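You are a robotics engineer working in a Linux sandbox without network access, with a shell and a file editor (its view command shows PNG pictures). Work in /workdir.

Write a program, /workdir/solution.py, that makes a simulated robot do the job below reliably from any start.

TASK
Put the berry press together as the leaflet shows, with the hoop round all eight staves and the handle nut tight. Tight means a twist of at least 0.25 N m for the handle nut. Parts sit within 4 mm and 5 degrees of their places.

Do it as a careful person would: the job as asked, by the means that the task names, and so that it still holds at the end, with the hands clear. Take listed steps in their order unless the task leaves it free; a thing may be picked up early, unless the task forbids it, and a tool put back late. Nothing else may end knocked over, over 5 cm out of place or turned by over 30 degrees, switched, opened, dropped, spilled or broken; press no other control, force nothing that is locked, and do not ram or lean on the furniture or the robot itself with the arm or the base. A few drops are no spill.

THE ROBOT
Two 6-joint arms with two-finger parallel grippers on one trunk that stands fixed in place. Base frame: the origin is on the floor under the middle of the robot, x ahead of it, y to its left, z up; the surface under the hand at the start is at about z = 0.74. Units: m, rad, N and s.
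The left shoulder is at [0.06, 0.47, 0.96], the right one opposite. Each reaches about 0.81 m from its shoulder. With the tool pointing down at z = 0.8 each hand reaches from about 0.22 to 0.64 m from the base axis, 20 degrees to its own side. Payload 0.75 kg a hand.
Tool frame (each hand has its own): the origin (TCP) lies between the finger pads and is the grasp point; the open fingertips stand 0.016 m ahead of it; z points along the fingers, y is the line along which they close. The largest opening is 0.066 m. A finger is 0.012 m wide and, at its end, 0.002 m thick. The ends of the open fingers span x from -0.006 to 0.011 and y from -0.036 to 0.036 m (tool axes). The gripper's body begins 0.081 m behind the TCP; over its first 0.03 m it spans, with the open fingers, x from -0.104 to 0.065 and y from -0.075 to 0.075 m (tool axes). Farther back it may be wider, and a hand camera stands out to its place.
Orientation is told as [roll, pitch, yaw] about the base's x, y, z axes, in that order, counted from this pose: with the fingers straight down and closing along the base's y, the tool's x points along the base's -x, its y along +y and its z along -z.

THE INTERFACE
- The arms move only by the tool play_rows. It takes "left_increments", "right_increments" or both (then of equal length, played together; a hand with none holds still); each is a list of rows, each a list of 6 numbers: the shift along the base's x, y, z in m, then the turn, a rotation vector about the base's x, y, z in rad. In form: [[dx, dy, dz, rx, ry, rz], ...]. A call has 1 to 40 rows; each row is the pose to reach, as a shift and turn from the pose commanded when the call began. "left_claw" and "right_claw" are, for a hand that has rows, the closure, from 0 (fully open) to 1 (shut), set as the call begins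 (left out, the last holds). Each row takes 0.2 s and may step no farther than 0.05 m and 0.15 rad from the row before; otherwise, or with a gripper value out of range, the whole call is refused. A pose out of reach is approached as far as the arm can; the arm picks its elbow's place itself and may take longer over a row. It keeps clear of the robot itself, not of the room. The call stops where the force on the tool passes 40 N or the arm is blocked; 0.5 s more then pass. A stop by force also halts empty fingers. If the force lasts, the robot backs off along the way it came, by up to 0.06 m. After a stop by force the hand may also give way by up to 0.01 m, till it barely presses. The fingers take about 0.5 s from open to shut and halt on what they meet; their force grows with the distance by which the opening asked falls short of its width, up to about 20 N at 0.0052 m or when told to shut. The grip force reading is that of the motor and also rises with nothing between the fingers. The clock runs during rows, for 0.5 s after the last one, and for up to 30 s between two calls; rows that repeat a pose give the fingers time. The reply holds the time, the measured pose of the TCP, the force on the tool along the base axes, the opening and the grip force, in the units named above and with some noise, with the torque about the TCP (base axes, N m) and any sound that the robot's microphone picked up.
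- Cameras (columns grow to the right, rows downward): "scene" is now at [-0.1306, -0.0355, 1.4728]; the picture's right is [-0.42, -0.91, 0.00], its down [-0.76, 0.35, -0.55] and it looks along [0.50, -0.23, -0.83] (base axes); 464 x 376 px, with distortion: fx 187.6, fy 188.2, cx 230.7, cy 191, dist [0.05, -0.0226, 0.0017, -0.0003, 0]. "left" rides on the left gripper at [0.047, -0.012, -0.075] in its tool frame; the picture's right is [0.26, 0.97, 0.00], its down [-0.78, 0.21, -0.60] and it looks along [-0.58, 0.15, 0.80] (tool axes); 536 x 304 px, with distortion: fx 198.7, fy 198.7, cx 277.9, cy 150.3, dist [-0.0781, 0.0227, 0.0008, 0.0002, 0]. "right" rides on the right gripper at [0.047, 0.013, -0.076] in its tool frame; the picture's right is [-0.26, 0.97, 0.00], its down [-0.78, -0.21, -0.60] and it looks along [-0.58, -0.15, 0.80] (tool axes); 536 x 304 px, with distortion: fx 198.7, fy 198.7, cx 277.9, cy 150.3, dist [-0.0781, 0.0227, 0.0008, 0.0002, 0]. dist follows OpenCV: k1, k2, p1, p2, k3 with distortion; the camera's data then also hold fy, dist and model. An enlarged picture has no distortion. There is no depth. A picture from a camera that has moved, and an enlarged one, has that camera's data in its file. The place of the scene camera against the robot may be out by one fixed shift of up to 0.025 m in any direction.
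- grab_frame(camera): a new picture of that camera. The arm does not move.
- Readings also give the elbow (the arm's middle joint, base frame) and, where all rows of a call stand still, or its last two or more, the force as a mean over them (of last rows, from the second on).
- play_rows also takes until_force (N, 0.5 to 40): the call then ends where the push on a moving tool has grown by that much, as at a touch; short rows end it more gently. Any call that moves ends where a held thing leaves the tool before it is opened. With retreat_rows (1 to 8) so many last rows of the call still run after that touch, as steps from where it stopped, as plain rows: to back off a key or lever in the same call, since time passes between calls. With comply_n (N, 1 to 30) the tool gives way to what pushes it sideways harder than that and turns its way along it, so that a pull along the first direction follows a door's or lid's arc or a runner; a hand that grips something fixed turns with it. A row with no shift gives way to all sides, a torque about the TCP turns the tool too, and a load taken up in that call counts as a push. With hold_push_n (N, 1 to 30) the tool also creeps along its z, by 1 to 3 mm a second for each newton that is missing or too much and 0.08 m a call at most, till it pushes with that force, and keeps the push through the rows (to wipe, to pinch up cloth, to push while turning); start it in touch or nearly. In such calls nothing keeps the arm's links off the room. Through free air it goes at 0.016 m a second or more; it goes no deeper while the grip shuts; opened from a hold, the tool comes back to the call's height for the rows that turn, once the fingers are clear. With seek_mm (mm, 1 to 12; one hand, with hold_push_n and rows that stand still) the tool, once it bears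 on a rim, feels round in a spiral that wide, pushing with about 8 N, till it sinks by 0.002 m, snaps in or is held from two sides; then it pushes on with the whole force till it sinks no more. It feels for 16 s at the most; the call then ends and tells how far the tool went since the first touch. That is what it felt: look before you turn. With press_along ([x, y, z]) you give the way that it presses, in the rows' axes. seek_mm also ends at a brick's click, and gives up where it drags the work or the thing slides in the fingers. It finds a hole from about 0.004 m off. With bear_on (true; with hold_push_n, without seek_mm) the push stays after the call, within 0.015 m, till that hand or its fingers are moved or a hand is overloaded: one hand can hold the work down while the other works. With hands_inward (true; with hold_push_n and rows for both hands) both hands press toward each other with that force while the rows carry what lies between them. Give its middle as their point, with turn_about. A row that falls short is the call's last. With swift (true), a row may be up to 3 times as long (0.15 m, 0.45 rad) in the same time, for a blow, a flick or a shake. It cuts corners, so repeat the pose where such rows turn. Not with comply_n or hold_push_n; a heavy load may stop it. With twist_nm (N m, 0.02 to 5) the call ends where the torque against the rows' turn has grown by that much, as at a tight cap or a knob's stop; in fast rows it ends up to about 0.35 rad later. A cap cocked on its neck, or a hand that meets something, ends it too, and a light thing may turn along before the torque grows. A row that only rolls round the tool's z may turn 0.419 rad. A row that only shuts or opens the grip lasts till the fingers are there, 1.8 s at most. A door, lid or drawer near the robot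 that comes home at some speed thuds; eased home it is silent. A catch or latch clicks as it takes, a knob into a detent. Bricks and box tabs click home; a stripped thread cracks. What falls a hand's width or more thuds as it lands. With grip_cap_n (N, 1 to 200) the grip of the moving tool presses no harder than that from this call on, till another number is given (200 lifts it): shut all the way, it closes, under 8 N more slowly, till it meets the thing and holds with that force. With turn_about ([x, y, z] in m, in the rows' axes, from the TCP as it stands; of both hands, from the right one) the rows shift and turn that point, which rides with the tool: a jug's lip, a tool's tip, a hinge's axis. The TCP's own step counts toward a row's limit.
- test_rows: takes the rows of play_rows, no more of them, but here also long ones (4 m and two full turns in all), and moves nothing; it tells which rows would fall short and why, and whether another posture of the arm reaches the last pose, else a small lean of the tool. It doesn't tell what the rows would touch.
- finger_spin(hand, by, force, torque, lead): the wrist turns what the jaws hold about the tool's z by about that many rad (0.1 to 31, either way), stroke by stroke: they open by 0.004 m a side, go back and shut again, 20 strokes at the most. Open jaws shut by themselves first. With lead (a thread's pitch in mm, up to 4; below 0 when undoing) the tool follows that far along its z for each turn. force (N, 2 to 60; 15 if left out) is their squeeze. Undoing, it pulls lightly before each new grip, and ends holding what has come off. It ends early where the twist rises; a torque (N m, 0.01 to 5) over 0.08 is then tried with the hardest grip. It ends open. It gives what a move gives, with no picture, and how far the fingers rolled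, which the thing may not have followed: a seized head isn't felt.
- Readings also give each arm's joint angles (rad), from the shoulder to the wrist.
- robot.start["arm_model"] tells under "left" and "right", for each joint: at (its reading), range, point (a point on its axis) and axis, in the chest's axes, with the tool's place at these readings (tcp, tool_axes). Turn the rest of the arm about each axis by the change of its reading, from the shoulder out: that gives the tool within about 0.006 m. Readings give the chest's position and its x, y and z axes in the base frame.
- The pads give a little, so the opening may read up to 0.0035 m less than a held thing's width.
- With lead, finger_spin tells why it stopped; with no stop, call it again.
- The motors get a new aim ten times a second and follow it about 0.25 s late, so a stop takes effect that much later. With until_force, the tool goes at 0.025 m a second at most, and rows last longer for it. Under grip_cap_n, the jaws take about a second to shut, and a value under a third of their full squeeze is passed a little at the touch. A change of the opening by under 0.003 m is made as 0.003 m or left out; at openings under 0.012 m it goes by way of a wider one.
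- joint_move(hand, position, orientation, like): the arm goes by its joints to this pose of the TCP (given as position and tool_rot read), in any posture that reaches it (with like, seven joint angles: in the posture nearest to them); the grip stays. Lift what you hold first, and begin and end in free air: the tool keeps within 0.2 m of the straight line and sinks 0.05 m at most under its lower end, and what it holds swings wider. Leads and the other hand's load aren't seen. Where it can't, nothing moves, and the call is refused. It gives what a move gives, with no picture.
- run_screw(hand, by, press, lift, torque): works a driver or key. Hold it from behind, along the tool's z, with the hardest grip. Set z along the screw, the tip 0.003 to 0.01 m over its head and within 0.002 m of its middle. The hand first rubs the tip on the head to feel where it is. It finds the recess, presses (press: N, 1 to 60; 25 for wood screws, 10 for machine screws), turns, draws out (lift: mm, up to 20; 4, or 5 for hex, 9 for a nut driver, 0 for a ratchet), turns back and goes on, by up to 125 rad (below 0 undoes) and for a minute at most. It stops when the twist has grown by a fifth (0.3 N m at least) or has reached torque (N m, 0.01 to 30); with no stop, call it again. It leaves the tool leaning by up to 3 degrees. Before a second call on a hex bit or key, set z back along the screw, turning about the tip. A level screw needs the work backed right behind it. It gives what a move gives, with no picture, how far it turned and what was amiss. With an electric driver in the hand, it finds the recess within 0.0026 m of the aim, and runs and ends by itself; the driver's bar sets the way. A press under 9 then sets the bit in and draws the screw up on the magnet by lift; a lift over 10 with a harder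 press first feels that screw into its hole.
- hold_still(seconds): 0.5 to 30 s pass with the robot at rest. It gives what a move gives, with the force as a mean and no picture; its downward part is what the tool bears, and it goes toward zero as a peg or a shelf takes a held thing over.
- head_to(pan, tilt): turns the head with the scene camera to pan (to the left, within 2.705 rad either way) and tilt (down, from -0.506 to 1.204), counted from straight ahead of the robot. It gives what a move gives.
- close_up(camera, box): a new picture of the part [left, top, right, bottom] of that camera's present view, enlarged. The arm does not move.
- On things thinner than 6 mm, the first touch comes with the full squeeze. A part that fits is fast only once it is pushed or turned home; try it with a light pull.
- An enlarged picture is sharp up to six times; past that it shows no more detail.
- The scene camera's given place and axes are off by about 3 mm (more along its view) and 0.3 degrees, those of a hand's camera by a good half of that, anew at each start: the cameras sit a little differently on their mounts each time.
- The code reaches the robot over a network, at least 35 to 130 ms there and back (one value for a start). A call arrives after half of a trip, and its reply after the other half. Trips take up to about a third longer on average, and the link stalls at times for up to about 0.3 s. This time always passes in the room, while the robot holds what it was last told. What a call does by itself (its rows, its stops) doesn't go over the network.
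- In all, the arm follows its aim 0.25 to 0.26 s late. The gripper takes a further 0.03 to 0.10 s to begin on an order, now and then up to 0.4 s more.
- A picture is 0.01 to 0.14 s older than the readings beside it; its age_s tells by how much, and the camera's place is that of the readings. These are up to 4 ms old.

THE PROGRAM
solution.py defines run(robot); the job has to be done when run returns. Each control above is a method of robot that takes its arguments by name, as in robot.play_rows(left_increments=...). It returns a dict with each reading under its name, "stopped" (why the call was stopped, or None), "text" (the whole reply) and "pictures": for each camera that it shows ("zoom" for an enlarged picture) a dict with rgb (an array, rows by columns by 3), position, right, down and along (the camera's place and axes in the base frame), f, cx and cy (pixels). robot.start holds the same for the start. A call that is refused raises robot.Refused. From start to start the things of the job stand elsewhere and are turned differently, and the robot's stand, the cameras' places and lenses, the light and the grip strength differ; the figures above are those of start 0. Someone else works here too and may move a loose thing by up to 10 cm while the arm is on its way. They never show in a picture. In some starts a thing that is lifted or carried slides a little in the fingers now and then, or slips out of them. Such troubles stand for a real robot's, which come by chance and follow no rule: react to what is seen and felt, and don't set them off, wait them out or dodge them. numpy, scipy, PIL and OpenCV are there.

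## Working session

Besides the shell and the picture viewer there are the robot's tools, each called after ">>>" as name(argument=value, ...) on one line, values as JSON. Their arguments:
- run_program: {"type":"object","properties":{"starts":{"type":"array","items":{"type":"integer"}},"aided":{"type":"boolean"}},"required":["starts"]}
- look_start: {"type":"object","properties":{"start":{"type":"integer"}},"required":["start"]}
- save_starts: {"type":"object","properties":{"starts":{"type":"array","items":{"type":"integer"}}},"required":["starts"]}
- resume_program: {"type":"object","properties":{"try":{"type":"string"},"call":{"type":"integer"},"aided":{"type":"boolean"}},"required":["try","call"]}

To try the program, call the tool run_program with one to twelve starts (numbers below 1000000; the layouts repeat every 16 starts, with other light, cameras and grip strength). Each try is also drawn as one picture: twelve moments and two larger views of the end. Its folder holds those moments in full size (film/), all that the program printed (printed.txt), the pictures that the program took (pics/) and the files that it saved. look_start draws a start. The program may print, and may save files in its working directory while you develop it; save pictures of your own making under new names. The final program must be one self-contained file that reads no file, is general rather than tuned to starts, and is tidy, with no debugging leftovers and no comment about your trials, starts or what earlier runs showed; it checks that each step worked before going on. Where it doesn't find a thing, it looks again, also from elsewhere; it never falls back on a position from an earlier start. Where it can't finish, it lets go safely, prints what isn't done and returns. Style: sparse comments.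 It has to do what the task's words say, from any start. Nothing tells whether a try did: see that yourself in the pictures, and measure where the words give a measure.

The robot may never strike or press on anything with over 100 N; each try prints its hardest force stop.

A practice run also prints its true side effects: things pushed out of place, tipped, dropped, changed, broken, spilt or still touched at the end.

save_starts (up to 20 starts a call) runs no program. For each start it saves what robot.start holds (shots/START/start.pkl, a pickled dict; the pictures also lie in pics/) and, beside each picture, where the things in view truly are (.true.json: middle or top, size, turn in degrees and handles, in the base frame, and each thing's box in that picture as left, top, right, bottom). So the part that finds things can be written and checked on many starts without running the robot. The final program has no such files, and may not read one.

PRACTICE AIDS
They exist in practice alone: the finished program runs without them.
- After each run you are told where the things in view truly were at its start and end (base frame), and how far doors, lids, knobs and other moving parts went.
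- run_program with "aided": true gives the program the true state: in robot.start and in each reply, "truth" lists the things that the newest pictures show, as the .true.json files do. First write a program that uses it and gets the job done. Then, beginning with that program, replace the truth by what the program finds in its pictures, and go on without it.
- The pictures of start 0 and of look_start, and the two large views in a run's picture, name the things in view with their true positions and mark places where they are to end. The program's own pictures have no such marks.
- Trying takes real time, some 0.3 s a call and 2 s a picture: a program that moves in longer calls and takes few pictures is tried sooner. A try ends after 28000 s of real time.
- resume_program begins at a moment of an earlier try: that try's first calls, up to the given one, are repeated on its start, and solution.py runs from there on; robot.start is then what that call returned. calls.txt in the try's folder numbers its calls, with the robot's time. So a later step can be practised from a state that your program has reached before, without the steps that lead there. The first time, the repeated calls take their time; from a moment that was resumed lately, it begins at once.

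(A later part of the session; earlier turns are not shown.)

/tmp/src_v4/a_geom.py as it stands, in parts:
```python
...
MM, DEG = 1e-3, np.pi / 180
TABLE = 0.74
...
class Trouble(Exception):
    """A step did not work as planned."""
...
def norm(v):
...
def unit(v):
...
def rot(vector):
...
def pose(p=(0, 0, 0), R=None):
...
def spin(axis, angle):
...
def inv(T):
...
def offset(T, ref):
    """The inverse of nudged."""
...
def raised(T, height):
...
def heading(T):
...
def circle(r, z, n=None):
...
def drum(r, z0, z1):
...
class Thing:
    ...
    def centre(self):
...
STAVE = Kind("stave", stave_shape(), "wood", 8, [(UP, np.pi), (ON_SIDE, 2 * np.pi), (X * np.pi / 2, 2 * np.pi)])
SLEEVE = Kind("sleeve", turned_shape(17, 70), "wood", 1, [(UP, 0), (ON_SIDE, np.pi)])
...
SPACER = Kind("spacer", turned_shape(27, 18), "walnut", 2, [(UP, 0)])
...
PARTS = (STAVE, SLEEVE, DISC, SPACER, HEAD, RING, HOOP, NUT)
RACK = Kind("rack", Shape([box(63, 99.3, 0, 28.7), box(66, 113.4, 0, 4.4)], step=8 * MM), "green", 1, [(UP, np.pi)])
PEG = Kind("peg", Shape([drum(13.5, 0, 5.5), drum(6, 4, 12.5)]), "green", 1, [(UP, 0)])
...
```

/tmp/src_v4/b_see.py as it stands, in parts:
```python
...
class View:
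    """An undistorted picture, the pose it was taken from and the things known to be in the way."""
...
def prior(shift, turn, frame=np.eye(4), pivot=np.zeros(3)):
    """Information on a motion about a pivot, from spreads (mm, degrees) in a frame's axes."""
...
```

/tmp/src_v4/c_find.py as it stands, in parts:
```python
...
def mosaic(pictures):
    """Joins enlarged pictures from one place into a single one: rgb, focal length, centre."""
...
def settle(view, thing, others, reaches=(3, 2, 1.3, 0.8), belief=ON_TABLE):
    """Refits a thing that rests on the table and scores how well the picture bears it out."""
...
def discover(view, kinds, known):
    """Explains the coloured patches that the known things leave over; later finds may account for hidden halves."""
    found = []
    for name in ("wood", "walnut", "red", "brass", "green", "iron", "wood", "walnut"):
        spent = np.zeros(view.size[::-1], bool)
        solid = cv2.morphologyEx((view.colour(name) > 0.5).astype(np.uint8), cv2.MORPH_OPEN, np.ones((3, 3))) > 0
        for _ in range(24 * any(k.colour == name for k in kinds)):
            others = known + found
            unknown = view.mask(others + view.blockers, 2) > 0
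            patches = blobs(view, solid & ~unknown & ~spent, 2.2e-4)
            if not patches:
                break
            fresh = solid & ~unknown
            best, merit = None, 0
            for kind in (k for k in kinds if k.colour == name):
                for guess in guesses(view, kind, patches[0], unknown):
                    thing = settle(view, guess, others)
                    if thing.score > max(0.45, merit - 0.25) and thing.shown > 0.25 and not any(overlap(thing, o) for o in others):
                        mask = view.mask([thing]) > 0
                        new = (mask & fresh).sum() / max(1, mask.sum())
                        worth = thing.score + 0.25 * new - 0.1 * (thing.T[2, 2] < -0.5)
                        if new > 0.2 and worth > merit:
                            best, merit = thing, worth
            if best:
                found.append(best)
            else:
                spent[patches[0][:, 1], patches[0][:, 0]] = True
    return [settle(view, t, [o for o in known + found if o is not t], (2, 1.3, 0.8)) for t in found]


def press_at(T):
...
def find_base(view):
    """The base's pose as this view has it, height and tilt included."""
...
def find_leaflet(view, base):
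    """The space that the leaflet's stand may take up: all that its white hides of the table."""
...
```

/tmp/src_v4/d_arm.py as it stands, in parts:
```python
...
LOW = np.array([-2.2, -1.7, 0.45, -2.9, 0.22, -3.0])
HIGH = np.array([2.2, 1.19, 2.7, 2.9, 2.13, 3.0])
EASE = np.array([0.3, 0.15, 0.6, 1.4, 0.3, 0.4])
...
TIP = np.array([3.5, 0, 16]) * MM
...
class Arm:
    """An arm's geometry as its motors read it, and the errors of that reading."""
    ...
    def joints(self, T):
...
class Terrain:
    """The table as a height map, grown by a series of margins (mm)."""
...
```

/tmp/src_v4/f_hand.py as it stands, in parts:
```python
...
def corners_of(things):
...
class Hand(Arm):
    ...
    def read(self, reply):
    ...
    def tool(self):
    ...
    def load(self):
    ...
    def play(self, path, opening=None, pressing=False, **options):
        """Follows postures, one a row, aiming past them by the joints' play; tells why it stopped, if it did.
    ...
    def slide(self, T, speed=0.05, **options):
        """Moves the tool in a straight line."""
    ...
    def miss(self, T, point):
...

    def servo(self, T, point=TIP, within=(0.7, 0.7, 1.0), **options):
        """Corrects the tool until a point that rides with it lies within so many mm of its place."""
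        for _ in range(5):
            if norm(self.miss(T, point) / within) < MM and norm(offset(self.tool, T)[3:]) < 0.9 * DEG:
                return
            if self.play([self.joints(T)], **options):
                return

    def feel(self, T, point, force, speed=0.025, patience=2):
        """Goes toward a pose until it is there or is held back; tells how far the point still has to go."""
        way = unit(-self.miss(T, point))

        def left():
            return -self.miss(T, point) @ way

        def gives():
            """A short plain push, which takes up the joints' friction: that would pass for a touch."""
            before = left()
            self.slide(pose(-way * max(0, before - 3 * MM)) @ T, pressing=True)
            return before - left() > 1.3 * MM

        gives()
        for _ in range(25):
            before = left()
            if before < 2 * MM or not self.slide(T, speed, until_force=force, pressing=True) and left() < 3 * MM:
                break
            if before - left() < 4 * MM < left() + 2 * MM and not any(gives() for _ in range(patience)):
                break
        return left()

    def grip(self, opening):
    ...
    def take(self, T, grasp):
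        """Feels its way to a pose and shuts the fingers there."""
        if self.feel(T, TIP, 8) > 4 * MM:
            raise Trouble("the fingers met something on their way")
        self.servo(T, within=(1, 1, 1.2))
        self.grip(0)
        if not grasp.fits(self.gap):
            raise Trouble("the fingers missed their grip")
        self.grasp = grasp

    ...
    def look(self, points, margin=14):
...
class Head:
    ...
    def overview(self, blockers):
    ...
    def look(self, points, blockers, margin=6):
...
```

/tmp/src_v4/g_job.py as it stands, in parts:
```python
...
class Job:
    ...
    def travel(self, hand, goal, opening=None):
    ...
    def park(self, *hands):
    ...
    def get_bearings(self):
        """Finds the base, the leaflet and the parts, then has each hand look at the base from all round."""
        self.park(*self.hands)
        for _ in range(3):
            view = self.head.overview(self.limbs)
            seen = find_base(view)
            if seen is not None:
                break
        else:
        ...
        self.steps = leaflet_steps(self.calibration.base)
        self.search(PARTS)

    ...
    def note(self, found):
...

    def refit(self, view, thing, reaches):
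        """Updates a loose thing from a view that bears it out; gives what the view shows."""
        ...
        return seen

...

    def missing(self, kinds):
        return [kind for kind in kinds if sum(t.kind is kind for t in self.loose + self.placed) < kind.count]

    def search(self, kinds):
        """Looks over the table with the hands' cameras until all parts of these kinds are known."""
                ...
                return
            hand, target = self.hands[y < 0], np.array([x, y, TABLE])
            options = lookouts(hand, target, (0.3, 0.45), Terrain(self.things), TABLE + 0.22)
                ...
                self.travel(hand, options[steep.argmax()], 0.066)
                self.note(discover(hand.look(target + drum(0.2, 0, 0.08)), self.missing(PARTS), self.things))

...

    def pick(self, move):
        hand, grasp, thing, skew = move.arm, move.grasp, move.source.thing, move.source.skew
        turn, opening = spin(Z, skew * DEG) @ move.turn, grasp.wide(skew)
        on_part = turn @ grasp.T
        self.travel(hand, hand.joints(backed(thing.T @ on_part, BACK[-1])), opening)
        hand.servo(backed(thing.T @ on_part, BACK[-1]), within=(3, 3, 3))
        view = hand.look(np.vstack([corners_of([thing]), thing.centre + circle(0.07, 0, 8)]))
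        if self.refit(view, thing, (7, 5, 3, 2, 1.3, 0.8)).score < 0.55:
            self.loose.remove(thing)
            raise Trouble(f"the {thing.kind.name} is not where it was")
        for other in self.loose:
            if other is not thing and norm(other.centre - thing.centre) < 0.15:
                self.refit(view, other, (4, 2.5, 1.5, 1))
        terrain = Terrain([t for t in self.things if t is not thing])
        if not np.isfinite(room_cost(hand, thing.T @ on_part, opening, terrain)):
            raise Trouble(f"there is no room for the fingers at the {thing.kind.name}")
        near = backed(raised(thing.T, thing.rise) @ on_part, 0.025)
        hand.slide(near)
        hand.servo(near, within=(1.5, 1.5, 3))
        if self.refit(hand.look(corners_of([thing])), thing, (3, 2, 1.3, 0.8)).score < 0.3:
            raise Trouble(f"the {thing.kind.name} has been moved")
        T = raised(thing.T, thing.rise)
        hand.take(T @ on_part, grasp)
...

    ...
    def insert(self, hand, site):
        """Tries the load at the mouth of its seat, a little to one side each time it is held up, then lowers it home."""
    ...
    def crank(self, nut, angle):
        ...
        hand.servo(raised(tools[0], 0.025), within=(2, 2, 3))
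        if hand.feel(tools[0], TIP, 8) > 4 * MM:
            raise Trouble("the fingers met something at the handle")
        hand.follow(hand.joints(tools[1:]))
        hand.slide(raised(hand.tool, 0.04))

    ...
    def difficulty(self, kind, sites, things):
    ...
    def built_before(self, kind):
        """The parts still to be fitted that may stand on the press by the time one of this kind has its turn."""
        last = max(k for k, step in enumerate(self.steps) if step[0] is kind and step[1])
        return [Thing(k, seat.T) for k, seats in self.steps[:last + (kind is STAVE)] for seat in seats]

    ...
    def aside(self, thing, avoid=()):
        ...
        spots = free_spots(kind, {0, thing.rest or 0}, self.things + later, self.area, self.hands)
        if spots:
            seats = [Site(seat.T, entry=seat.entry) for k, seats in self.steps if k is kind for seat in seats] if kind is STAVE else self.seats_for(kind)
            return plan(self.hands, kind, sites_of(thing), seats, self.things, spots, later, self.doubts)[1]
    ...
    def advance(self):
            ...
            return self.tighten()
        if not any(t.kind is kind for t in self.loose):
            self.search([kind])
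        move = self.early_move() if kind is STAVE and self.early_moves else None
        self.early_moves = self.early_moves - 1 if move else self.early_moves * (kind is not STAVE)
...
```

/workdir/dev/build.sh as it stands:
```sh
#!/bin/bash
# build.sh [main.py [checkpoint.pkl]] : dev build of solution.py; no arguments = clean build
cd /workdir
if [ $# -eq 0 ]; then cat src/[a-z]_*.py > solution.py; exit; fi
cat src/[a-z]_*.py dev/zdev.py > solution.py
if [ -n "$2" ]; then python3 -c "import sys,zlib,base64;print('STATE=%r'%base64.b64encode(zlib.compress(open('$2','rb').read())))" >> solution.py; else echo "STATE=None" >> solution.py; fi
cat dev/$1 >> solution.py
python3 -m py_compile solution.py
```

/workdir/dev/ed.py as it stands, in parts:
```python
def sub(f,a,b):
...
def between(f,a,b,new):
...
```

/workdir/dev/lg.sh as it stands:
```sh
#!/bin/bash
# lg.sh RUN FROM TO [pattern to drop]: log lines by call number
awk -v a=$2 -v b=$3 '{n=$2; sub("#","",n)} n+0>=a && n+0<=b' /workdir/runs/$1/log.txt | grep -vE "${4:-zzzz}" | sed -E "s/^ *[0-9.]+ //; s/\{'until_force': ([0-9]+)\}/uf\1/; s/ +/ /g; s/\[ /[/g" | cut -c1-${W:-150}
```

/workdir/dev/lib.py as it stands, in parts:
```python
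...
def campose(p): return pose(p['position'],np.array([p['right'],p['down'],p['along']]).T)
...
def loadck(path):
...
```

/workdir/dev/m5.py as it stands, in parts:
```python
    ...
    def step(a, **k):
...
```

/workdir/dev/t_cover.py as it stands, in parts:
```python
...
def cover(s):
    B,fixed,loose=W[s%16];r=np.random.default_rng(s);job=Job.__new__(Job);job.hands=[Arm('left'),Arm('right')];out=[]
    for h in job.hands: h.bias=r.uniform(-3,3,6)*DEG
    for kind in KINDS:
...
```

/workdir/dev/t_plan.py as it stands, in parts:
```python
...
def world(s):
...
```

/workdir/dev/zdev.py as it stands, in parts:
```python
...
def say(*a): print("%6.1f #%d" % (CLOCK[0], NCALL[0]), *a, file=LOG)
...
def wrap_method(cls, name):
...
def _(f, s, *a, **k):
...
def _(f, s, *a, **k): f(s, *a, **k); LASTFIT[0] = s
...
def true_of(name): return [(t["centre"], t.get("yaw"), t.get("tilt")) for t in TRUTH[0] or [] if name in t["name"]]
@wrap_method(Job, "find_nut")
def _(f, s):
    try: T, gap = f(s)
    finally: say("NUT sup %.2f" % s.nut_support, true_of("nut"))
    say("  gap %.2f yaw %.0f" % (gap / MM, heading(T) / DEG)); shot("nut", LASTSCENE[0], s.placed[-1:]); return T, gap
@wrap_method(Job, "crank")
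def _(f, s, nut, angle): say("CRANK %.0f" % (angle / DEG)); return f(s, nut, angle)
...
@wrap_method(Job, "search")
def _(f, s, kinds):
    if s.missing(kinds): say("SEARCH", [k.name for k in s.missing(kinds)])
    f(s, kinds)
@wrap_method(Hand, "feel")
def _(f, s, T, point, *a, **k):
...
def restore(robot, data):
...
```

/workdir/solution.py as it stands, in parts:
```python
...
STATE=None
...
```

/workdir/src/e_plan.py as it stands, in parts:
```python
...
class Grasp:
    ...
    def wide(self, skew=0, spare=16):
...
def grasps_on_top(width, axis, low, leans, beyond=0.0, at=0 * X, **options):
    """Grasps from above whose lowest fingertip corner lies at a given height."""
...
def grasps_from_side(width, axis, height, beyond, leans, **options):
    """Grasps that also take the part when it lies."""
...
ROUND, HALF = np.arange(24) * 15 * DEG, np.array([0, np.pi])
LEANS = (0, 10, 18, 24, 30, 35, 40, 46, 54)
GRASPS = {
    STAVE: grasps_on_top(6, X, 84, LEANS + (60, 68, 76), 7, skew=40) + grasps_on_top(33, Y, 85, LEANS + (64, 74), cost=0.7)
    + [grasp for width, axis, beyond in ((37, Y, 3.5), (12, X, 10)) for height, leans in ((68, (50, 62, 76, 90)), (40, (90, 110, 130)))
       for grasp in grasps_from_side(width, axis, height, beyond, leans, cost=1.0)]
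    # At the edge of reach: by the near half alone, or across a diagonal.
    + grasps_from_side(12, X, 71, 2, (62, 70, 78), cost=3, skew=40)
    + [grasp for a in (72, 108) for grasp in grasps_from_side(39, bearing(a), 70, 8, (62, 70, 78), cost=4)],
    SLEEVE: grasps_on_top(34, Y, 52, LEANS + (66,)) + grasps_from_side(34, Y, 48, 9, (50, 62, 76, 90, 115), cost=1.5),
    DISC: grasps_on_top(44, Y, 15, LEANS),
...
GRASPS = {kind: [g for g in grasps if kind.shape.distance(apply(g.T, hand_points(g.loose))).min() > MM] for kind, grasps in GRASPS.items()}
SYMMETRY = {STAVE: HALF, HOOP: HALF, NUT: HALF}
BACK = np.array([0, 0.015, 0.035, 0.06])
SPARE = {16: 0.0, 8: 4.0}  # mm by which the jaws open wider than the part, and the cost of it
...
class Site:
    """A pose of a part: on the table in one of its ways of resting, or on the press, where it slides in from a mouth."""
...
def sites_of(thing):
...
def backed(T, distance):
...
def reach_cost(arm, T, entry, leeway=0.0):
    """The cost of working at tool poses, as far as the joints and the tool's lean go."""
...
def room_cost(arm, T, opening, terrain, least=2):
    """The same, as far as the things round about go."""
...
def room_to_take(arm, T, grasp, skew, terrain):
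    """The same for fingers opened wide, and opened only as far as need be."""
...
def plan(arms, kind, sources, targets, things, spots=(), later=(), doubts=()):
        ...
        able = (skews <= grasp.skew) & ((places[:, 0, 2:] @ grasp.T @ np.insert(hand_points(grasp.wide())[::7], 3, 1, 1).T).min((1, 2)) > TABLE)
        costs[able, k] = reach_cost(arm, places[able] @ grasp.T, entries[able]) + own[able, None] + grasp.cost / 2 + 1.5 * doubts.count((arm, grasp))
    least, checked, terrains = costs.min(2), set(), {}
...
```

```bash
cd /workdir/dev; export OMP_NUM_THREADS=1 OPENBLAS_NUM_THREADS=1; cat > t5.py <<'E'
from t_plan import *
np.set_printoptions(precision=2)
for s,kind,rel in ((8,STAVE,(253,201)),(15,STAVE,(222,373)),(8,SPACER,(178,202)),(2,SPACER,(109,78))):
  B,fixed,loose=world(s);t=min(loose,key=lambda t:norm((t.centre-B[:3,3])[:2]/MM-rel));n=0
  for seed in range(12):
    r=np.random.default_rng(seed*16+s);job=Job.__new__(Job);job.hands=[Arm('left'),Arm('right')]
    for h in job.hands: h.bias=r.uniform(-3.5,3.5,6)*DEG
    if job.difficulty(kind,sites_of(t),fixed)<np.inf: continue
    res=[];ter=Terrain(fixed)
    for h in job.hands:
      for site in sites_of(t):
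        for g in GRASPS[kind]:
            if abs(site.skew)>g.skew: continue
            T=site.T@spin(Z,SYMMETRY.get(kind,ROUND))@g.T;q=h.joints(np.array([T,backed(T,.06),raised(T,.03)]))
            v=np.maximum(LOW-q,q-HIGH).max((0,2));sw=np.abs(q-q[0]).max((0,2))
            for k in np.flatnonzero((v<.1)):
                if kind is STAVE or np.isfinite(room_cost(h,T[k],g.wide(0,8),ter)): res.append((round(max(v[k],(sw[k]-1.1)/5),3),h.name,'w%.0f tilt %.0f skew %d swing %.2f bias2 %.1f'%(g.width/MM,np.degrees(np.arccos(-T[k,2,2])),site.skew,sw[k],h.bias[1]/DEG),q[0,k,1:5],q[1,k,1:5]))
    print(s,kind.name)
    for r in sorted(res,key=lambda r:r[0])[:2]: print('  ',*r)
    n+=1
    if n==2: break
E
python3 t5.py
```

```text
8 stave
   0.016 left w6 tilt 68 skew -26 swing 0.63 bias2 -3.4 [1.2  0.79 1.68 0.21] [0.95 1.23 2.28 0.31]
   0.017 left w6 tilt 68 skew -26 swing 0.69 bias2 -3.4 [1.2  0.77 1.58 0.2 ] [0.95 1.21 2.24 0.3 ]
8 stave
   0.018 left w6 tilt 76 skew -40 swing 0.43 bias2 -3.5 [ 1.21  0.95 -2.71  0.25] [ 0.98  1.39 -2.85  0.44]
   0.023 left w12 tilt 62 skew -26 swing 0.81 bias2 -3.5 [1.21 0.83 1.09 0.2 ] [0.95 1.27 1.87 0.2 ]
15 stave
   0.05 left w6 tilt 68 skew 40 swing 0.58 bias2 -3.0 [ 1.24  0.71 -1.41  0.3 ] [ 0.97  1.18 -1.94  0.36]
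   0.05 left w6 tilt 68 skew 40 swing 0.56 bias2 -3.0 [ 1.24  0.74 -1.48  0.3 ] [ 0.98  1.2  -1.98  0.37]
15 stave
   0.049 left w6 tilt 68 skew 40 swing 0.58 bias2 -3.0 [ 1.24  0.68 -1.35  0.37] [ 0.97  1.15 -1.89  0.43]
   0.049 left w6 tilt 68 skew 40 swing 0.56 bias2 -3.0 [ 1.24  0.71 -1.42  0.37] [ 0.98  1.17 -1.93  0.44]
8 spacer
   0.005 left w54 tilt 35 skew 0 swing 0.32 bias2 -3.4 [ 1.2   0.72 -0.04  0.61] [ 0.95  1.04 -0.04  0.53]
   0.009 left w54 tilt 35 skew 0 swing 0.30 bias2 -3.4 [1.2  0.73 0.27 0.64] [0.96 1.03 0.31 0.58]
8 spacer
   0.007 left w54 tilt 35 skew 0 swing 0.32 bias2 -3.5 [1.2  0.81 0.04 0.59] [0.95 1.13 0.04 0.51]
   0.01 left w54 tilt 35 skew 0 swing 0.30 bias2 -3.5 [1.2  0.82 0.34 0.62] [0.96 1.12 0.39 0.56]
2 spacer
   0.096 right w54 tilt 10 skew 0 swing 0.17 bias2 -3.1 [ 1.29  0.5  -0.    1.25] [ 1.12  0.64 -0.    1.28]
2 spacer
   0.032 right w54 tilt 10 skew 0 swing 0.17 bias2 0.5 [1.22 0.48 0.06 1.28] [1.05 0.62 0.06 1.31]
   0.039 right w54 tilt 10 skew 0 swing 0.17 bias2 0.5 [1.23 0.48 0.06 1.28] [1.06 0.62 0.06 1.3 ]
```

```bash
cd /workdir/dev; export OMP_NUM_THREADS=1 OPENBLAS_NUM_THREADS=1; cat > t5.py <<'E'
from lib import *
A=[]
for d in sorted(glob.glob('/workdir/runs/02[13]_start*')):
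    c=sorted(glob.glob(d+'/ck*'))
    if c:
        try: job=loadck(c[0][14:]);A+=[h.bias/DEG for h in job.hands]
        except Exception as e: print(d,e)
A=np.array(A);np.set_printoptions(precision=1);print(len(A),'sd',A.std(0),'min',A.min(0),'max',A.max(0));print(np.sort(A[:,1]))
E
python3 t5.py
```

```text
26 sd [0.8 0.3 0.4 2.3 1.1 2. ] min [-1.7 -0.4 -0.7 -2.5 -3.3 -5.2] max [1.  0.8 0.7 4.8 1.  3.6]
[-0.4 -0.4 -0.4 -0.4 -0.3 -0.2 -0.2 -0.1 -0.   0.   0.   0.   0.1  0.1  0.1  0.2  0.2  0.2  0.2  0.2  0.2  0.3  0.3  0.3  0.6  0.8]
```

```bash
cd /workdir/dev; export OMP_NUM_THREADS=1 OPENBLAS_NUM_THREADS=1; sed -i 's/h.bias=r.uniform(-3.5,3.5,6)\*DEG/h.bias=r.normal(0,[1.1,.45,.55,3,1.5,2.6])*DEG/; s/range(12)/range(20)/' t_cover2.py; sed -i 's/h.bias=r.uniform(-3,3,6)\*DEG/h.bias=r.normal(0,[1.1,.45,.55,3,1.5,2.6])*DEG/' t_cover.py t_plan.py; sed -i 's/HIGH = np.array(\[2.2, 1.19,/HIGH = np.array([2.2, 1.2,/' ../src/d_arm.py; time python3 t_cover2.py | cut -c1-200; grep -h "^PICK\|PICK spacer" ../runs/0*_start2/log.txt | head -3
```

```text
2 spacer rel [109.  78.] yaw -1 rest 0 reach 634 [ 5.  5.  5.  5.  5.  5.  5.  5.  6.  6.  6.  6. inf inf inf inf inf inf inf inf] free [0. 0. 0. 0. 0. 0. 0. 0.]
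4 stave rel [267. 168.] yaw 94 rest 0 reach 763 [ 7.  7.  7.  7.  7.  8.  8.  8.  8.  8.  8.  8.  8.  9.  9.  9.  9.  9. 10. 12.] free [ 9.  9.  9.  9.  9. 10.  8. 12.  8.  8.]
8 stave rel [253. 201.] yaw 92 rest 0 reach 763 [ 8.  8.  9.  9.  9.  9.  9.  9.  9.  9.  9. 10. 10. 10. 10. 10. 10. 10. 10. 11.] free [ 9.  9.  9. 10.  9.  8.  9. 11. 10.  9. 10.  9. 10. 10.  8.  9. 
9 stave rel [161. 148.] yaw -8 rest 0 reach 727 [4. 4. 4. 4. 4. 4. 4. 4. 5. 5. 5. 5. 5. 5. 5. 5. 5. 5. 5. 6.] free []
9 spacer rel [167.   9.] yaw -1 rest 0 reach 663 [5. 5. 5. 5. 5. 5. 5. 5. 5. 5. 5. 5. 5. 6. 6. 6. 6. 6. 7. 7.] free []
11 handle nut rel [109. -83.] yaw 29 rest 0 reach 638 [4. 4. 4. 5. 5. 6. 6. 6. 6. 6. 6. 7. 7. 7. 7. 7. 8. 8. 9. 9.] free [0. 0.]
15 stave rel [222. 373.] yaw -176 rest 0 reach 766 [10. 10. 10. 11. 11. 11. 11. 11. 11. 11. 12. 12. 12. 13. inf inf inf inf inf inf] free [12. 11. 10. 11. 13. 10. 11. 11. inf inf 12. 11. inf inf 11. 1

real	1m11.551s
user	2m8.846s
sys	0m9.198s
grep: ../runs/0*_start2/log.txt: No such file or directory
```

```bash
cd /workdir/dev; export OMP_NUM_THREADS=1 OPENBLAS_NUM_THREADS=1; python3 - <<'E'
from ed import *
f='src/e_plan.py'
between(f,'LEANS = (','    SLEEVE: grasps_on_top','''LEANS = (0, 9, 14, 18, 24, 30, 35, 40, 46, 54)
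GRASPS = {
    STAVE: grasps_on_top(6, X, 84, LEANS[::2] + (54, 60, 68, 76), 7, skew=40) + grasps_on_top(6, X, 85, (60, 64, 68, 72), 1, skew=40, cost=4)
    + grasps_on_top(33, Y, 85, LEANS[::2] + (54, 64, 74), cost=0.7)
    + [grasp for width, axis, beyond in ((37, Y, 3.5), (12, X, 10)) for height, leans in ((68, (50, 62, 76, 90)), (40, (90, 110, 130)))
       for grasp in grasps_from_side(width, axis, height, beyond, leans, cost=1.0)],
''')
sub(f,"reach_cost(arm, places[able] @ grasp.T, entries[able])","reach_cost(arm, places[able] @ grasp.T, entries[able], 0.08)")
E
time python3 t_cover2.py 2 4 8 9 11 15| cut -c1-150
```

```text
2 spacer rel [109.  78.] yaw -1 rest 0 reach 634 [5. 5. 5. 5. 5. 5. 5. 5. 5. 5. 6. 6. 6. 6. 7. 7. 7. 8. 8. 8.] free [0. 0.]
4 stave rel [267. 168.] yaw 94 rest 0 reach 763 [ 7.  7.  7.  7.  7.  8.  8.  8.  8.  8.  8.  8.  8.  8.  9.  9.  9.  9.  9. 10.] free [ 8.  9.  9.  9
8 stave rel [253. 201.] yaw 92 rest 0 reach 763 [ 8.  8.  9.  9.  9.  9.  9.  9.  9.  9.  9.  9. 10. 10. 10. 10. 10. 10. 10. 10.] free [ 9.  9.  9. 10
9 stave rel [161. 148.] yaw -8 rest 0 reach 727 [5. 6. 6. 6. 6. 6. 6. 6. 7. 7. 7. 7. 7. 7. 7. 7. 8. 8. 8. 9.] free [4. 4. 4.]
9 spacer rel [167.   9.] yaw -1 rest 0 reach 663 [5. 5. 5. 5. 5. 5. 5. 5. 5. 5. 5. 5. 5. 6. 6. 6. 6. 6. 7. 7.] free []
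11 handle nut rel [109. -83.] yaw 29 rest 0 reach 638 [4. 4. 4. 5. 5. 6. 6. 6. 6. 6. 6. 7. 7. 7. 7. 7. 8. 8. 9. 9.] free [0. 0.]
15 stave rel [222. 373.] yaw -176 rest 0 reach 766 [10. 10. 10. 11. 11. 11. 11. 11. 11. 11. 11. 11. 12. 12. 12. 12. 12. 12. 13. 13.] free [11. 11. 10.

real	0m38.761s
user	1m5.245s
sys	0m5.075s
```

```bash
cd /workdir/dev; export OMP_NUM_THREADS=1 OPENBLAS_NUM_THREADS=1; grep -h "found" ../runs/02[13]_*/log.txt | sed -E 's/^.*found //; s/\[.*\]//' | awk '{s=$NF; $NF=""; if(!($0 in m)||s<m[$0]) m[$0]=s; n[$0]++} END{for(k in m) print k, m[k], n[k]}' | sort; python3 - <<'E'
from ed import *
f='src/c_find.py'
sub(f,'''    """Explains the coloured patches that the known things leave over; later finds may account for hidden halves."""''','''    """Explains the coloured patches that the known things leave over; doubtful ones anew, once what hides them is found."""''')
sub(f,'''        spent = np.zeros(view.size[::-1], bool)
''','''        found, spent = [t for t in found if t.kind.colour != name or t.score > 0.8], np.zeros(view.size[::-1], bool)
''')
sub(f,"- 0.1 * (thing.T[2, 2] < -0.5)","- 0.1 * (thing.rest > 0)")
f='src/f_hand.py'
between(f,'    def servo(','    def feel(','''    def servo(self, T, point=TIP, within=(0.7, 0.7, 1.0)):
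        """Corrects the tool until a point that rides with it lies within so many mm of its place, asking less with each try."""
        for lenience in 1 + (np.arange(10) / 5) ** 2:
            if max(norm(self.miss(T, point) / within) / MM, norm(offset(self.tool, T)[3:]) / (0.9 * DEG)) < lenience or self.play([self.joints(T)]):
                return

    def approach(self, T):
        """Covers the last stretch to a pose in short steps, unless the fingers are held back twice running."""
        way, held_back = unit(-self.miss(T, TIP)), 0
        while (left := -self.miss(T, TIP) @ way) > 3 * MM:
            rest = max(0, left - 8 * MM)
            stopped = self.slide(pose(-way * rest) @ T, pressing=True)
            held_back = (held_back + left - rest) * (-self.miss(T, TIP) @ way > left - 1.5 * MM)
            if stopped or held_back > 12 * MM:
                raise Trouble("the fingers met something on their way")

''')
between(f,'        """Feels its way to a pose and shuts','        self.servo(T, within=(1, 1, 1.2))','''        self.approach(T)
''')
f='src/g_job.py'
sub(f,'''        if hand.feel(tools[0], TIP, 8) > 4 * MM:
            raise Trouble("the fingers met something at the handle")
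''','''        hand.approach(tools[0])
''')
between(f,'    def refit(','    def missing(','''    def sighted(self, view, thing, reaches):
        return settle(view, thing, [t for t in self.things if t is not thing], reaches, prior([6, 6, 2], [0.5, 0.5, 10]))

    def refit(self, view, thing, reaches):
        """Updates a loose thing from a view that bears it out; gives what the view shows."""
        seen = self.sighted(view, thing, reaches)
        if seen.score > 0.55 and seen.shown > 0.3:
            thing.T, thing.rise = seen.T, seen.rise
        return seen

    def survey(self):
        """Forgets the loose parts that are no longer where they were, and finds them anew."""
        self.park(*self.hands)
        view = self.head.overview(self.limbs)
        for thing in list(self.loose):
            seen = self.sighted(view, thing, (3, 2, 1.3, 0.8))
            if seen.shown > 0.4 and (seen.score < 0.55 or norm(offset(seen.T, thing.T) * [1, 1, 1, 0, 0, 0.03]) > 6 * MM):
                self.loose.remove(thing)
        self.note(discover(view, PARTS, self.things))

    def look_over(self, view):
        self.note([t for t in discover(view, PARTS, self.things) if t.score > 0.6])

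''')
sub(f,"self.note(discover(hand.look(target + drum(0.2, 0, 0.08)), self.missing(PARTS), self.things))","self.look_over(hand.look(target + drum(0.2, 0, 0.08)))")
between(f,'    def pick(','        near = backed(','''    def pick(self, move):
        hand, grasp, thing, skew = move.arm, move.grasp, move.source.thing, move.source.skew
        turn = spin(Z, skew * DEG) @ move.turn
        on_part = turn @ grasp.T

        def opening():
            costs = room_to_take(hand, thing.T @ on_part, grasp, skew, Terrain([t for t in self.things if t is not thing]))
            if np.isinf(costs).all():
                raise Trouble(f"there is no room for the fingers at the {thing.kind.name}")
            return grasp.wide(skew, list(SPARE)[costs.argmin()])

        self.travel(hand, hand.joints(backed(thing.T @ on_part, BACK[-1])), opening())
        hand.servo(backed(thing.T @ on_part, BACK[-1]), within=(3, 3, 3))
        view = hand.look(np.vstack([corners_of([thing]), thing.centre + circle(0.07, 0, 8)]))
        if self.refit(view, thing, (7, 5, 3, 2, 1.3, 0.8)).score < 0.55:
            self.loose.remove(thing)
            self.look_over(view)
            raise Trouble(f"the {thing.kind.name} is not where it was")
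        for other in self.loose:
            if other is not thing and norm(other.centre - thing.centre) < 0.15:
                self.refit(view, other, (4, 2.5, 1.5, 1))
''')
sub(f,"        hand.slide(near)\n","        hand.slide(near, opening=opening())\n")
sub(f,"if step[0] is kind and step[1])\n","if step[0] is kind)\n")
sub(f,'''        if spots:
            seats = [Site(''','''        if spots and any(k is kind and seats for k, seats in self.steps):
            seats = [Site(''')
E
cat t_survey.py
```

```text
brass ring rest 0 score  0.44 17
handle nut rest 0 score  0.88 14
hoop rest 0 score  0.80 15
peg rest 0 score  0.76 14
pressing disc rest 0 score  0.89 21
rack rest 0 score  0.67 14
sleeve rest 0 score  0.87 14
sleeve rest 1 score  0.68 1
spacer rest 0 score  0.82 30
stave rest 0 score  0.45 108
stave rest 1 score  0.68 9
stave rest 2 score  0.48 4
thrust head rest 0 score  0.93 14
from lib import *
from multiprocessing import Pool
cv2.setNumThreads(1)
OUT,CAM=pickle.load(open('col.pkl','rb'))
def one(s):
    L=load(runs()[s]);P=[d['pictures']['zoom'] for d in L[4:17]];t0=time.time()
    rgb,f,c=mosaic(P);v=View(rgb,campose(P[0]),f,c);B=find_base(v)
    B0=pose([B[0,3],B[1,3],TABLE],rot(Z*heading(B)));v.T=B0@inv(B)@v.T;t1=time.time()
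    lf=find_leaflet(v,B0);known=press_at(B0)+([lf] if lf else [])
    F=discover(v,(RACK,PEG)+PARTS,known);t2=time.time()
    TR=L[3]['truth'];E=[];msg=''
    sh=np.median([min((t.centre-tr['centre'] for t in F),key=norm) for tr in TR],0);used=[]
    for tr in TR:
        c=[t for t in F if t.kind is KN[tr['name']] and norm(t.centre-sh-tr['centre'])<.012]
        if not c: msg+=' MISS %s %s'%(tr['name'],tr['centre']);continue
        t=c[0];used.append(t);E.append((norm(t.centre-sh-tr['centre'])*1e3,abs(wrap(heading(t.T)/DEG-tr['yaw'],180)) if t.kind.rests[0][1] and t.rest==0 else 0,t.score))
    for t in F:
        if t not in used: msg+=' | %s %s r%d y%.0f %.2f'%(t.kind.name,t.centre[:2],t.rest,heading(t.T)/DEG,t.score)
    E=np.array(E);cv2.imwrite('/workdir/pics/sv%d.png'%s,draw(v,F+known,1,text=lambda t:'%s %.2f'%(t.kind.name,t.score)))
    pickle.dump((B0,lf.kind.shape.pieces[0] if lf else None,[(t.kind.name,t.T,t.rest) for t in F]),open('/workdir/dev/world%d.pkl'%s,'wb'))
    return '%d t %.0f %.0f B %s dz %.1f yaw %.1f maxerr %s minscore %.2f leaf %s'%(s,t1-t0,t2-t1,B[:2,3],(B[2,3]-TABLE)*1e3,heading(B)/DEG,E[:,:2].max(0),E[:,2].min(),lf and lf.kind.shape.corners.min(0)[:2])+msg
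if __name__=='__main__':
    for m in Pool(2).imap(one,[int(a) for a in sys.argv[1:]] or range(16)): print(m,flush=True)
```

```bash
cd /workdir/dev; export OMP_NUM_THREADS=1 OPENBLAS_NUM_THREADS=1; cat > t_survey2.py <<'E'
from t_plan import *
def pics(d):
    J=[dict(json.load(open(f)),file=f[:-4]+'png') for f in sorted(glob.glob(d+'/pics/*_zoom.json'),key=lambda f:int(f.split('/')[-1].split('_')[0]))[:20]]
    J=[j for j in J if j['position']==J[0]['position'] or norm(np.array(j['position'])-J[0]['position'])<.002]
    for j in J: j['rgb']=cv2.imread(j['file'])[...,::-1]
    return J
def one(d):
    s=int(d.split('start')[1]);P=[p['pictures']['zoom'] for p in load(d)[4:17]] if '/00' in d else pics(d);t0=time.time()
    rgb,f,c=mosaic(P);v=View(rgb,campose(P[0]),f,c);B=find_base(v)
    B0=pose([B[0,3],B[1,3],TABLE],rot(Z*heading(B)));v.T=B0@inv(B)@v.T
    lf=find_leaflet(v,B0);known=press_at(B0)+([lf] if lf else [])
    F=discover(v,(RACK,PEG)+PARTS,known);Bt,fixed,loose=world(s%16);sh=B0[:3,3]-Bt[:3,3];msg='';used=[]
    for tr in loose+fixed[3:]:
        c=[t for t in F if t.kind is tr.kind and t.rest==tr.rest and norm(t.centre-sh-tr.centre)<.012]
        if c: used.append(c[0])
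        else: msg+=' MISS %s %s'%(tr.kind.name,tr.centre[:2])
    for t in F:
        if t not in used: msg+=' | %s %s r%d %.2f'%(t.kind.name,t.centre[:2],t.rest,t.score)
    w=min(used,key=lambda t:t.score)
    return '%s t%.0f min %.2f %s'%(d[14:],time.time()-t0,w.score,w.kind.name)+msg
if __name__=='__main__':
    D=sum([sorted(glob.glob('/workdir/runs/'+a)) for a in sys.argv[1:]],[])
    for m in Pool(2).imap(one,[d for d in D if len(glob.glob(d+'/pics/*_zoom.json'))>12 or '/00' in d]): print(m,flush=True)
E
time python3 t_survey2.py '00[56]_*' '02[13]_*'
```

```text
005_start0 t9 min 0.73 rack
005_start1 t7 min 0.82 rack
005_start2 t8 min 0.68 rack
005_start3 t8 min 0.73 stave MISS thrust head [ 0.28 -0.85]
005_start4 t6 min 0.70 stave
005_start5 t6 min 0.77 rack
005_start6 t8 min 0.60 stave
005_start7 t8 min 0.79 spacer
006_start10 t8 min 0.82 rack
006_start11 t9 min 0.74 rack MISS stave [0.45 0.42]
006_start12 t8 min 0.66 stave
006_start13 t8 min 0.77 rack
006_start14 t7 min 0.79 spacer
006_start15 t8 min 0.78 rack
006_start8 t7 min 0.80 rack
006_start9 t8 min 0.80 handle nut
021_start0 t9 min 0.79 rack
021_start11 t13 min 0.73 rack MISS stave [0.45 0.42] | stave [0.48 0.4 ] r1 0.44
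021_start3 t9 min 0.74 stave
021_start4 t9 min 0.68 rack
021_start5 t9 min 0.75 rack
021_start8 t10 min 0.77 brass ring
023_start16 t10 min 0.71 rack
023_start17 t11 min 0.74 stave
023_start18 t9 min 0.77 rack
023_start19 t8 min 0.68 rack
023_start20 t10 min 0.77 rack
023_start21 t8 min 0.72 rack
023_start22 t9 min 0.69 stave
023_start23 t9 min 0.77 rack
023_start24 t9 min 0.76 rack
023_start25 t9 min 0.80 rack
023_start26 t9 min 0.81 rack
023_start27 t10 min 0.76 stave MISS stave [0.45 0.42]
real	2m34.211s
user	4m51.513s
sys	0m4.641s
```

```bash
cd /workdir; python3 - <<'E'
import sys;sys.path.insert(0,'dev')
from ed import *
sub('src/c_find.py','''    return [settle(view, t, [o for o in known + found if o is not t], (2, 1.3, 0.8)) for t in found]''','''    found = [settle(view, t, [o for o in known + found if o is not t], (2, 1.3, 0.8)) for t in found]
    return [t for t in found if t.score > 0.55 or t.kind is RACK]''')
f='src/g_job.py'
sub(f,'''        self.note(discover(view, PARTS, self.things))

    def look_over(self, view):
        self.note([t for t in discover(view, PARTS, self.things) if t.score > 0.6])

''','''        self.note(discover(view, PARTS, self.things))
        self.search()

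''')
sub(f,"self.look_over(view)","self.note(discover(view, PARTS, self.things))")
between(f,'    def missing(','            hand, target = self.hands[y < 0]','''    def search(self):
        """Looks over the table with the hands' cameras until all parts are known."""
        for y, x in itertools.product((0.3, 0.05, -0.2, -0.5, -0.8), (0.33, 0.58)):
            if all(sum(t.kind is kind for t in self.things) >= kind.count for kind in PARTS):
                return
''')
sub(f,"self.look_over(hand.look(target + drum(0.2, 0, 0.08)))","self.note(discover(hand.look(target + drum(0.2, 0, 0.08)), PARTS, self.things))")
sub(f,"self.search(PARTS)","self.search()")
sub(f,'''        if not any(t.kind is kind for t in self.loose):
            self.search([kind])
''','')
between('dev/zdev.py','def _(f, s, kinds):','@wrap_method(Hand, "feel")','''def _(f, s):
    m = [k.name for k in PARTS if sum(t.kind is k for t in s.things) < k.count]
    if m: say("SEARCH", m)
    f(s)
''')
E
sed -n '668,674p' runs/023_start22/calls.txt | cut -c1-420; ls runs/023_start22/ck06*; W=150 dev/lg.sh 023_start22 628 654 "play r 1 err"; python3 dev/mont.py 2 650 runs/023_start22/v0667_press.jpg runs/023_start22/v0669_load.jpg runs/023_start22/v0668_press.jpg runs/023_start22/v0673_press.jpg
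```

```text
668 1001.8 s close_up
669 1002.3 s close_up
670 1004.3 s play_rows
671 1006.4 s play_rows
672 1012.9 s play_rows
673 1013.2 s close_up
674 1019.2 s play_rows
runs/023_start22/ck0624.pkl
runs/023_start22/ck0673.pkl
#628 play r 4 err [-1.6 -0.5 -0.5] [-0.2 0.3 0.2] q 1.79 0.94 F [2.6 1. 3.1] gap 49.8 
#629 play r 1 err [-1.4 -0.5 -1.5] [-0.1 0. -0.3] q 1.79 0.94 F [-6.7 -2.3 2.8] gap 49.8 
#630 play r 1 err [-1. 0. -0.9] [0.2 0.2 -0.2] q 1.79 0.94 F [-7.2 -1.8 0.4] gap 49.8 
#631 refit hoop [529.1 -380.8 748. ] score 0.79 shown 0.75 [0.4 0.2] rise 1.1 yaw 0.1
#632 play r 1 p err [-0.7 -1.3 0. ] [-0.2 0.2 0. ] q 1.79 0.94 F [-9.4 -2.5 3.5] gap 49.8 
#633 play r 5 u8 p err [0.6 -0.9 1. ] [-0.2 -0.3 -0.2] q 1.81 0.88 F [3.2 0.9 3.4] gap 49.8 
#633 feel left 0.7 [0.6 -0.9 1. ]
#634 play r 1 err [-0.7 -0.9 -0.8] [0.1 0. -0. ] q 1.81 0.87 F [-4.8 -0.9 2.1] gap 49.8 
#635 play r 1 err [-1.2 -1. -0.7] [-0.2 0.1 -0.2] q 1.81 0.88 F [-5.6 -1.3 3.5] gap 49.8 
#636 play r 1 err [-1.3 -0.6 0.1] [-0.2 0.4 -0.1] q 1.80 0.89 F [-8.7 -2.2 2.9] gap 49.8 
#637 play r 1 err [1.2 0.7 -0.2] [0.2 -0. 0.2] q 1.80 0.88 F [-0.4 -1. 1.5] gap 49.8 
#638 play r 1 err [-1.9 -1.2 -1.7] [-0.3 0.1 0. ] q 1.81 0.87 F [7.8 1.5 -2.3] gap 49.8 
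#639 play r 3 err [-0.8 0.3 0.1] [-0. 0.1 -0. ] q 1.81 0.88 F [4.8 1.2 0.2] gap 33.7 
#640 play r 4 err [-5.7 -0.2 -7. ] [-0.1 1.5 -0.2] q 1.81 0.95 F [-1.5 -1.2 -11.2] gap 33.7 
#641 load sup 0.74 seen 224 [0.5 0.8 -0.1] [0.2 0.1 0.2] truth [-1.5 0. 1.6]
#642 play r 20 err [6.8 0. -2.7] [0.6 2.9 0.2] q 1.51 1.23 F [5.7 2.8 -0.9] gap 33.7 
#643 press sup 0.92 seen 619 [0.1 0.8 0.3] [-0.1 -0.1 -0.1]
#644 press(scene) sup 0.82 seen 1190 [-0.5 -0.1 0.9] [-0.2 0.1 0.4]
#645 load sup 0.81 seen 502 [0.1 0.6 -0.4] [-0.1 0.3 -0.3] truth [0.4 0.7 0.2]
#646 play r 9 err [-2.1 -3. 5.4] [0.4 -0.2 0.4] q 1.75 0.94 F [2.5 -0.4 0.7] gap 33.7 
#647 press sup 0.92 seen 478 [0.2 0.4 0.6] [0.1 -0.1 0. ]
#648 press(scene) sup 0.82 seen 1024 [-0.6 -0.1 0.9] [-0.3 0. 0.5]
#649 load sup 0.74 seen 445 [-0. 0.2 -0.4] [0.1 -0.4 -0.1] truth [0.2 -0.1 0.9]
#650 play r 1 err [-0.2 -2.1 0.4] [-0.2 -0.2 -0.1] q 1.76 0.90 F [1.7 0.7 1.3] gap 33.7 
#651 play r 1 err [-1.8 -2.3 -2.5] [-0.7 0.2 -0. ] q 1.76 0.91 F [-9.3 -8.3 -4.2] gap 33.7 
#652 play r 1 err [-1.3 1.2 -1.4] [0.2 0.2 0.2] q 1.76 0.90 F [-7.6 -4.8 -5.2] gap 33.7 
#653 play r 1 err [0.2 0.5 -0.4] [0.3 0.2 -0.2] q 1.75 0.90 F [-5.5 -3.3 -6.8] gap 33.7 
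#654 play r 3 err [2. -0.4 2.5] [-0.1 -0.3 -0.2] q 1.76 0.89 F [1.7 -0.6 0.8] gap 33.7 
```

View /workdir/pics/m.png

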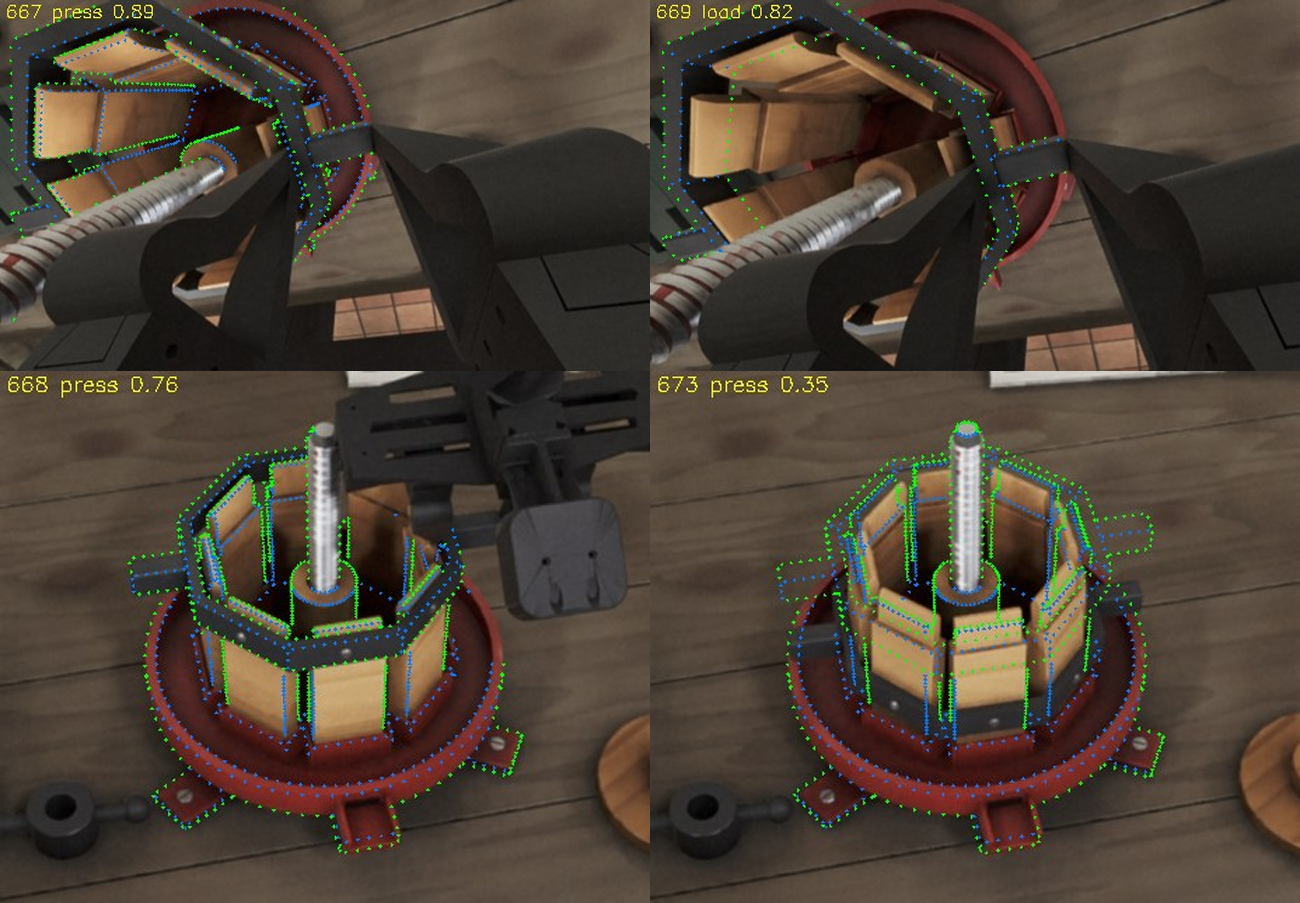

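```bash
cd /workdir; cat > dev/hx.py <<'E'
_run, _Job = run, Job
def peek(job, tag):
    v = job.head.look(corners_of(job.press), job.limbs); im = np.clip(v.rgb - 6, 0, 255).astype(np.uint8)[..., ::-1].copy(); cv2.putText(im, tag, (4, 14), 0, .5, (0, 255, 255), 1); cv2.imwrite("x%04d.jpg" % NCALL[0], im)
    hoop = true_of("hoop"); S = sorted(true_of("stave"), key=lambda t: np.arctan2(t[0][1] - hoop[0][0][1], t[0][0] - hoop[0][0][0]) % 6.1)
    h = job.hands[1]; say("PEEK", tag, "tool", (h.tool[:3, 3] - T00[0][:3, 3]) / MM, "gap %.1f" % (h.gap / MM), hoop, [t[2] for t in S])
    return hoop[0][0][2] > 0.85
T00 = [None]
@guarded
def run(robot):
    job = restore(robot, STATE); r = robot.hold_still(seconds=.5)
    for h in job.hands: h.read(r)
    NCALL[0] = 670; hand = job.hands[1]; hand.slack = np.zeros(6); T00[0] = T = hand.tool
    experiment(job, hand, T)
E
cat dev/hx.py > dev/m6.py; cat >> dev/m6.py <<'E'
def experiment(job, hand, T):
    peek(job, "start"); hand.grip(0.0395)
    if not peek(job, "open"): return
    for d in [(0,1.5),(0,3),(0,4.5),(0,6),(0,8),(0,0),(0,-3),(0,-5),(0,-7),(0,0),(3,0),(6,0),(0,0),(-3,0),(-6,0),(0,0)]:
        hand.servo(pose(np.r_[d, 0] * MM) @ T, within=(1, 1, 1.5))
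        if not peek(job, str(d)): return
E
dev/build.sh m6.py runs/023_start22/ck0624.pkl
```

```text
(no output)
```

>>> resume_program(try="023_start22", call=669, aided=true)

```text
start 22: the program ran to its end; ended at 1008 s after 9 calls; force stops 0; side effects: berry stave is still touched; picture: runs/024_start22/film.png
truly, at the start (base frame, m): screw sleeve middle [0.572, 0.167, 0.775], turned -116.0 degrees; oak pressing disc middle [0.346, -0.33, 0.754], turned -61.0 degrees; spacer block middle [0.612, 0.082, 0.749], turned 123.0 degrees; spacer block middle [0.322, 0.302, 0.749], turned -21.0 degrees; thrust head middle [0.3, -0.523, 0.748], turned -153.0 degrees; brass ring middle [0.44, -0.601, 0.744], turned -121.0 degrees; basket stave middle [0.277, 0.075, 0.79], turned 17.0 degrees; basket stave middle [0.26, -0.15, 0.746], turned 8.0 degrees; basket stave middle [0.283, -0.086, 0.79], turned -41.0 degrees; basket stave middle [0.35, 0.217, 0.79], turned -90.0 degrees; basket stave middle [0.298, 0.16, 0.79], turned -53.0 degrees; basket stave middle [0.608, -0.117, 0.79], turned -140.0 degrees; basket stave middle [0.415, 0.316, 0.79], turned -82.0 degrees; basket stave middle [0.493, 0.34, 0.79], turned -101.0 degrees; iron hoop middle [0.53, -0.399, 0.748], turned -6.0 degrees; handle nut middle [0.388, 0.003, 0.752], turned -93.0 degrees
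truly, at the end (base frame, m): screw sleeve middle [0.444, -0.149, 0.811], turned -90.0 degrees; oak pressing disc middle [0.346, -0.33, 0.754], turned -61.0 degrees; spacer block middle [0.612, 0.082, 0.749], turned 123.0 degrees; spacer block middle [0.322, 0.302, 0.749], turned -21.0 degrees; thrust head middle [0.3, -0.523, 0.748], turned -153.0 degrees; brass ring middle [0.44, -0.601, 0.744], turned -121.0 degrees; basket stave middle [0.483, -0.111, 0.826], turned -135.0 degrees; basket stave middle [0.39, -0.15, 0.826], turned 0.0 degrees; basket stave middle [0.5, -0.15, 0.826], turned 0.0 degrees; basket stave middle [0.446, -0.203, 0.827], turned -90.0 degrees; basket stave middle [0.445, -0.095, 0.826], turned -90.0 degrees; basket stave middle [0.407, -0.189, 0.826], turned -135.0 degrees; basket stave middle [0.484, -0.188, 0.826], turned -45.0 degrees; basket stave middle [0.407, -0.111, 0.826], turned 135.0 degrees; iron hoop middle [0.445, -0.15, 0.814], turned 90.0 degrees; handle nut middle [0.388, 0.003, 0.752], turned -93.0 degrees
```

```bash
cd /workdir; W=170 dev/lg.sh 024_start22 0 9999; python3 dev/mont.py 3 430 runs/024_start22/x0*.jpg
```

```text
#671 PEEK start tool [0. 0. 0.] gap 33.5 [([0.447, -0.147, 0.865], 90.0, 1)] [0, 0, 0, 1, 2, 5, 0, 0]
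#672 play r 3 err [0. -0.6 0.3] [0.1 0.2 -0.3] q 1.78 0.84 F [-2.8 -3.9 -2.1] gap 39.4 
#673 PEEK open tool [0.1 -0.5 0.3] gap 39.4 [([0.447, -0.148, 0.857], 90.0, 17)] [4, 5, 3, 3, 3, 7, 2, 1]
#674 play r 1 err [0.6 -2.1 0.6] [0.2 0. -0.6] q 1.78 0.84 F [-4.4 -6.7 2.4] gap 38.9 
#675 play r 1 err [1.1 -2.2 0.8] [-0.1 -0.2 -0. ] q 1.78 0.84 F [-7.9 -10.6 1.6] gap 39.0 
#676 play r 1 err [1.1 -1.8 0.8] [-0.1 -0.3 -0.3] q 1.78 0.84 F [-8.1 -11.7 1.7] gap 38.8 
#677 play r 1 err [1.1 -0.6 0.5] [0. -0.1 -0.3] q 1.78 0.84 F [-9.6 -12.5 3.2] gap 38.6 
#678 PEEK (0, 1.5) tool [1.1 1. 0.5] gap 38.6 [([0.445, -0.15, 0.814], 90.0, 2)] [5, 5, 5, 5, 5, 5, 7, 5]
#678 last left [6.2 -22.1 94. 1. 108.2 6.1]
#678 last right [37.9 18.8 101.8 -14.7 48.2 -135.4]
#678 END real 1227
```

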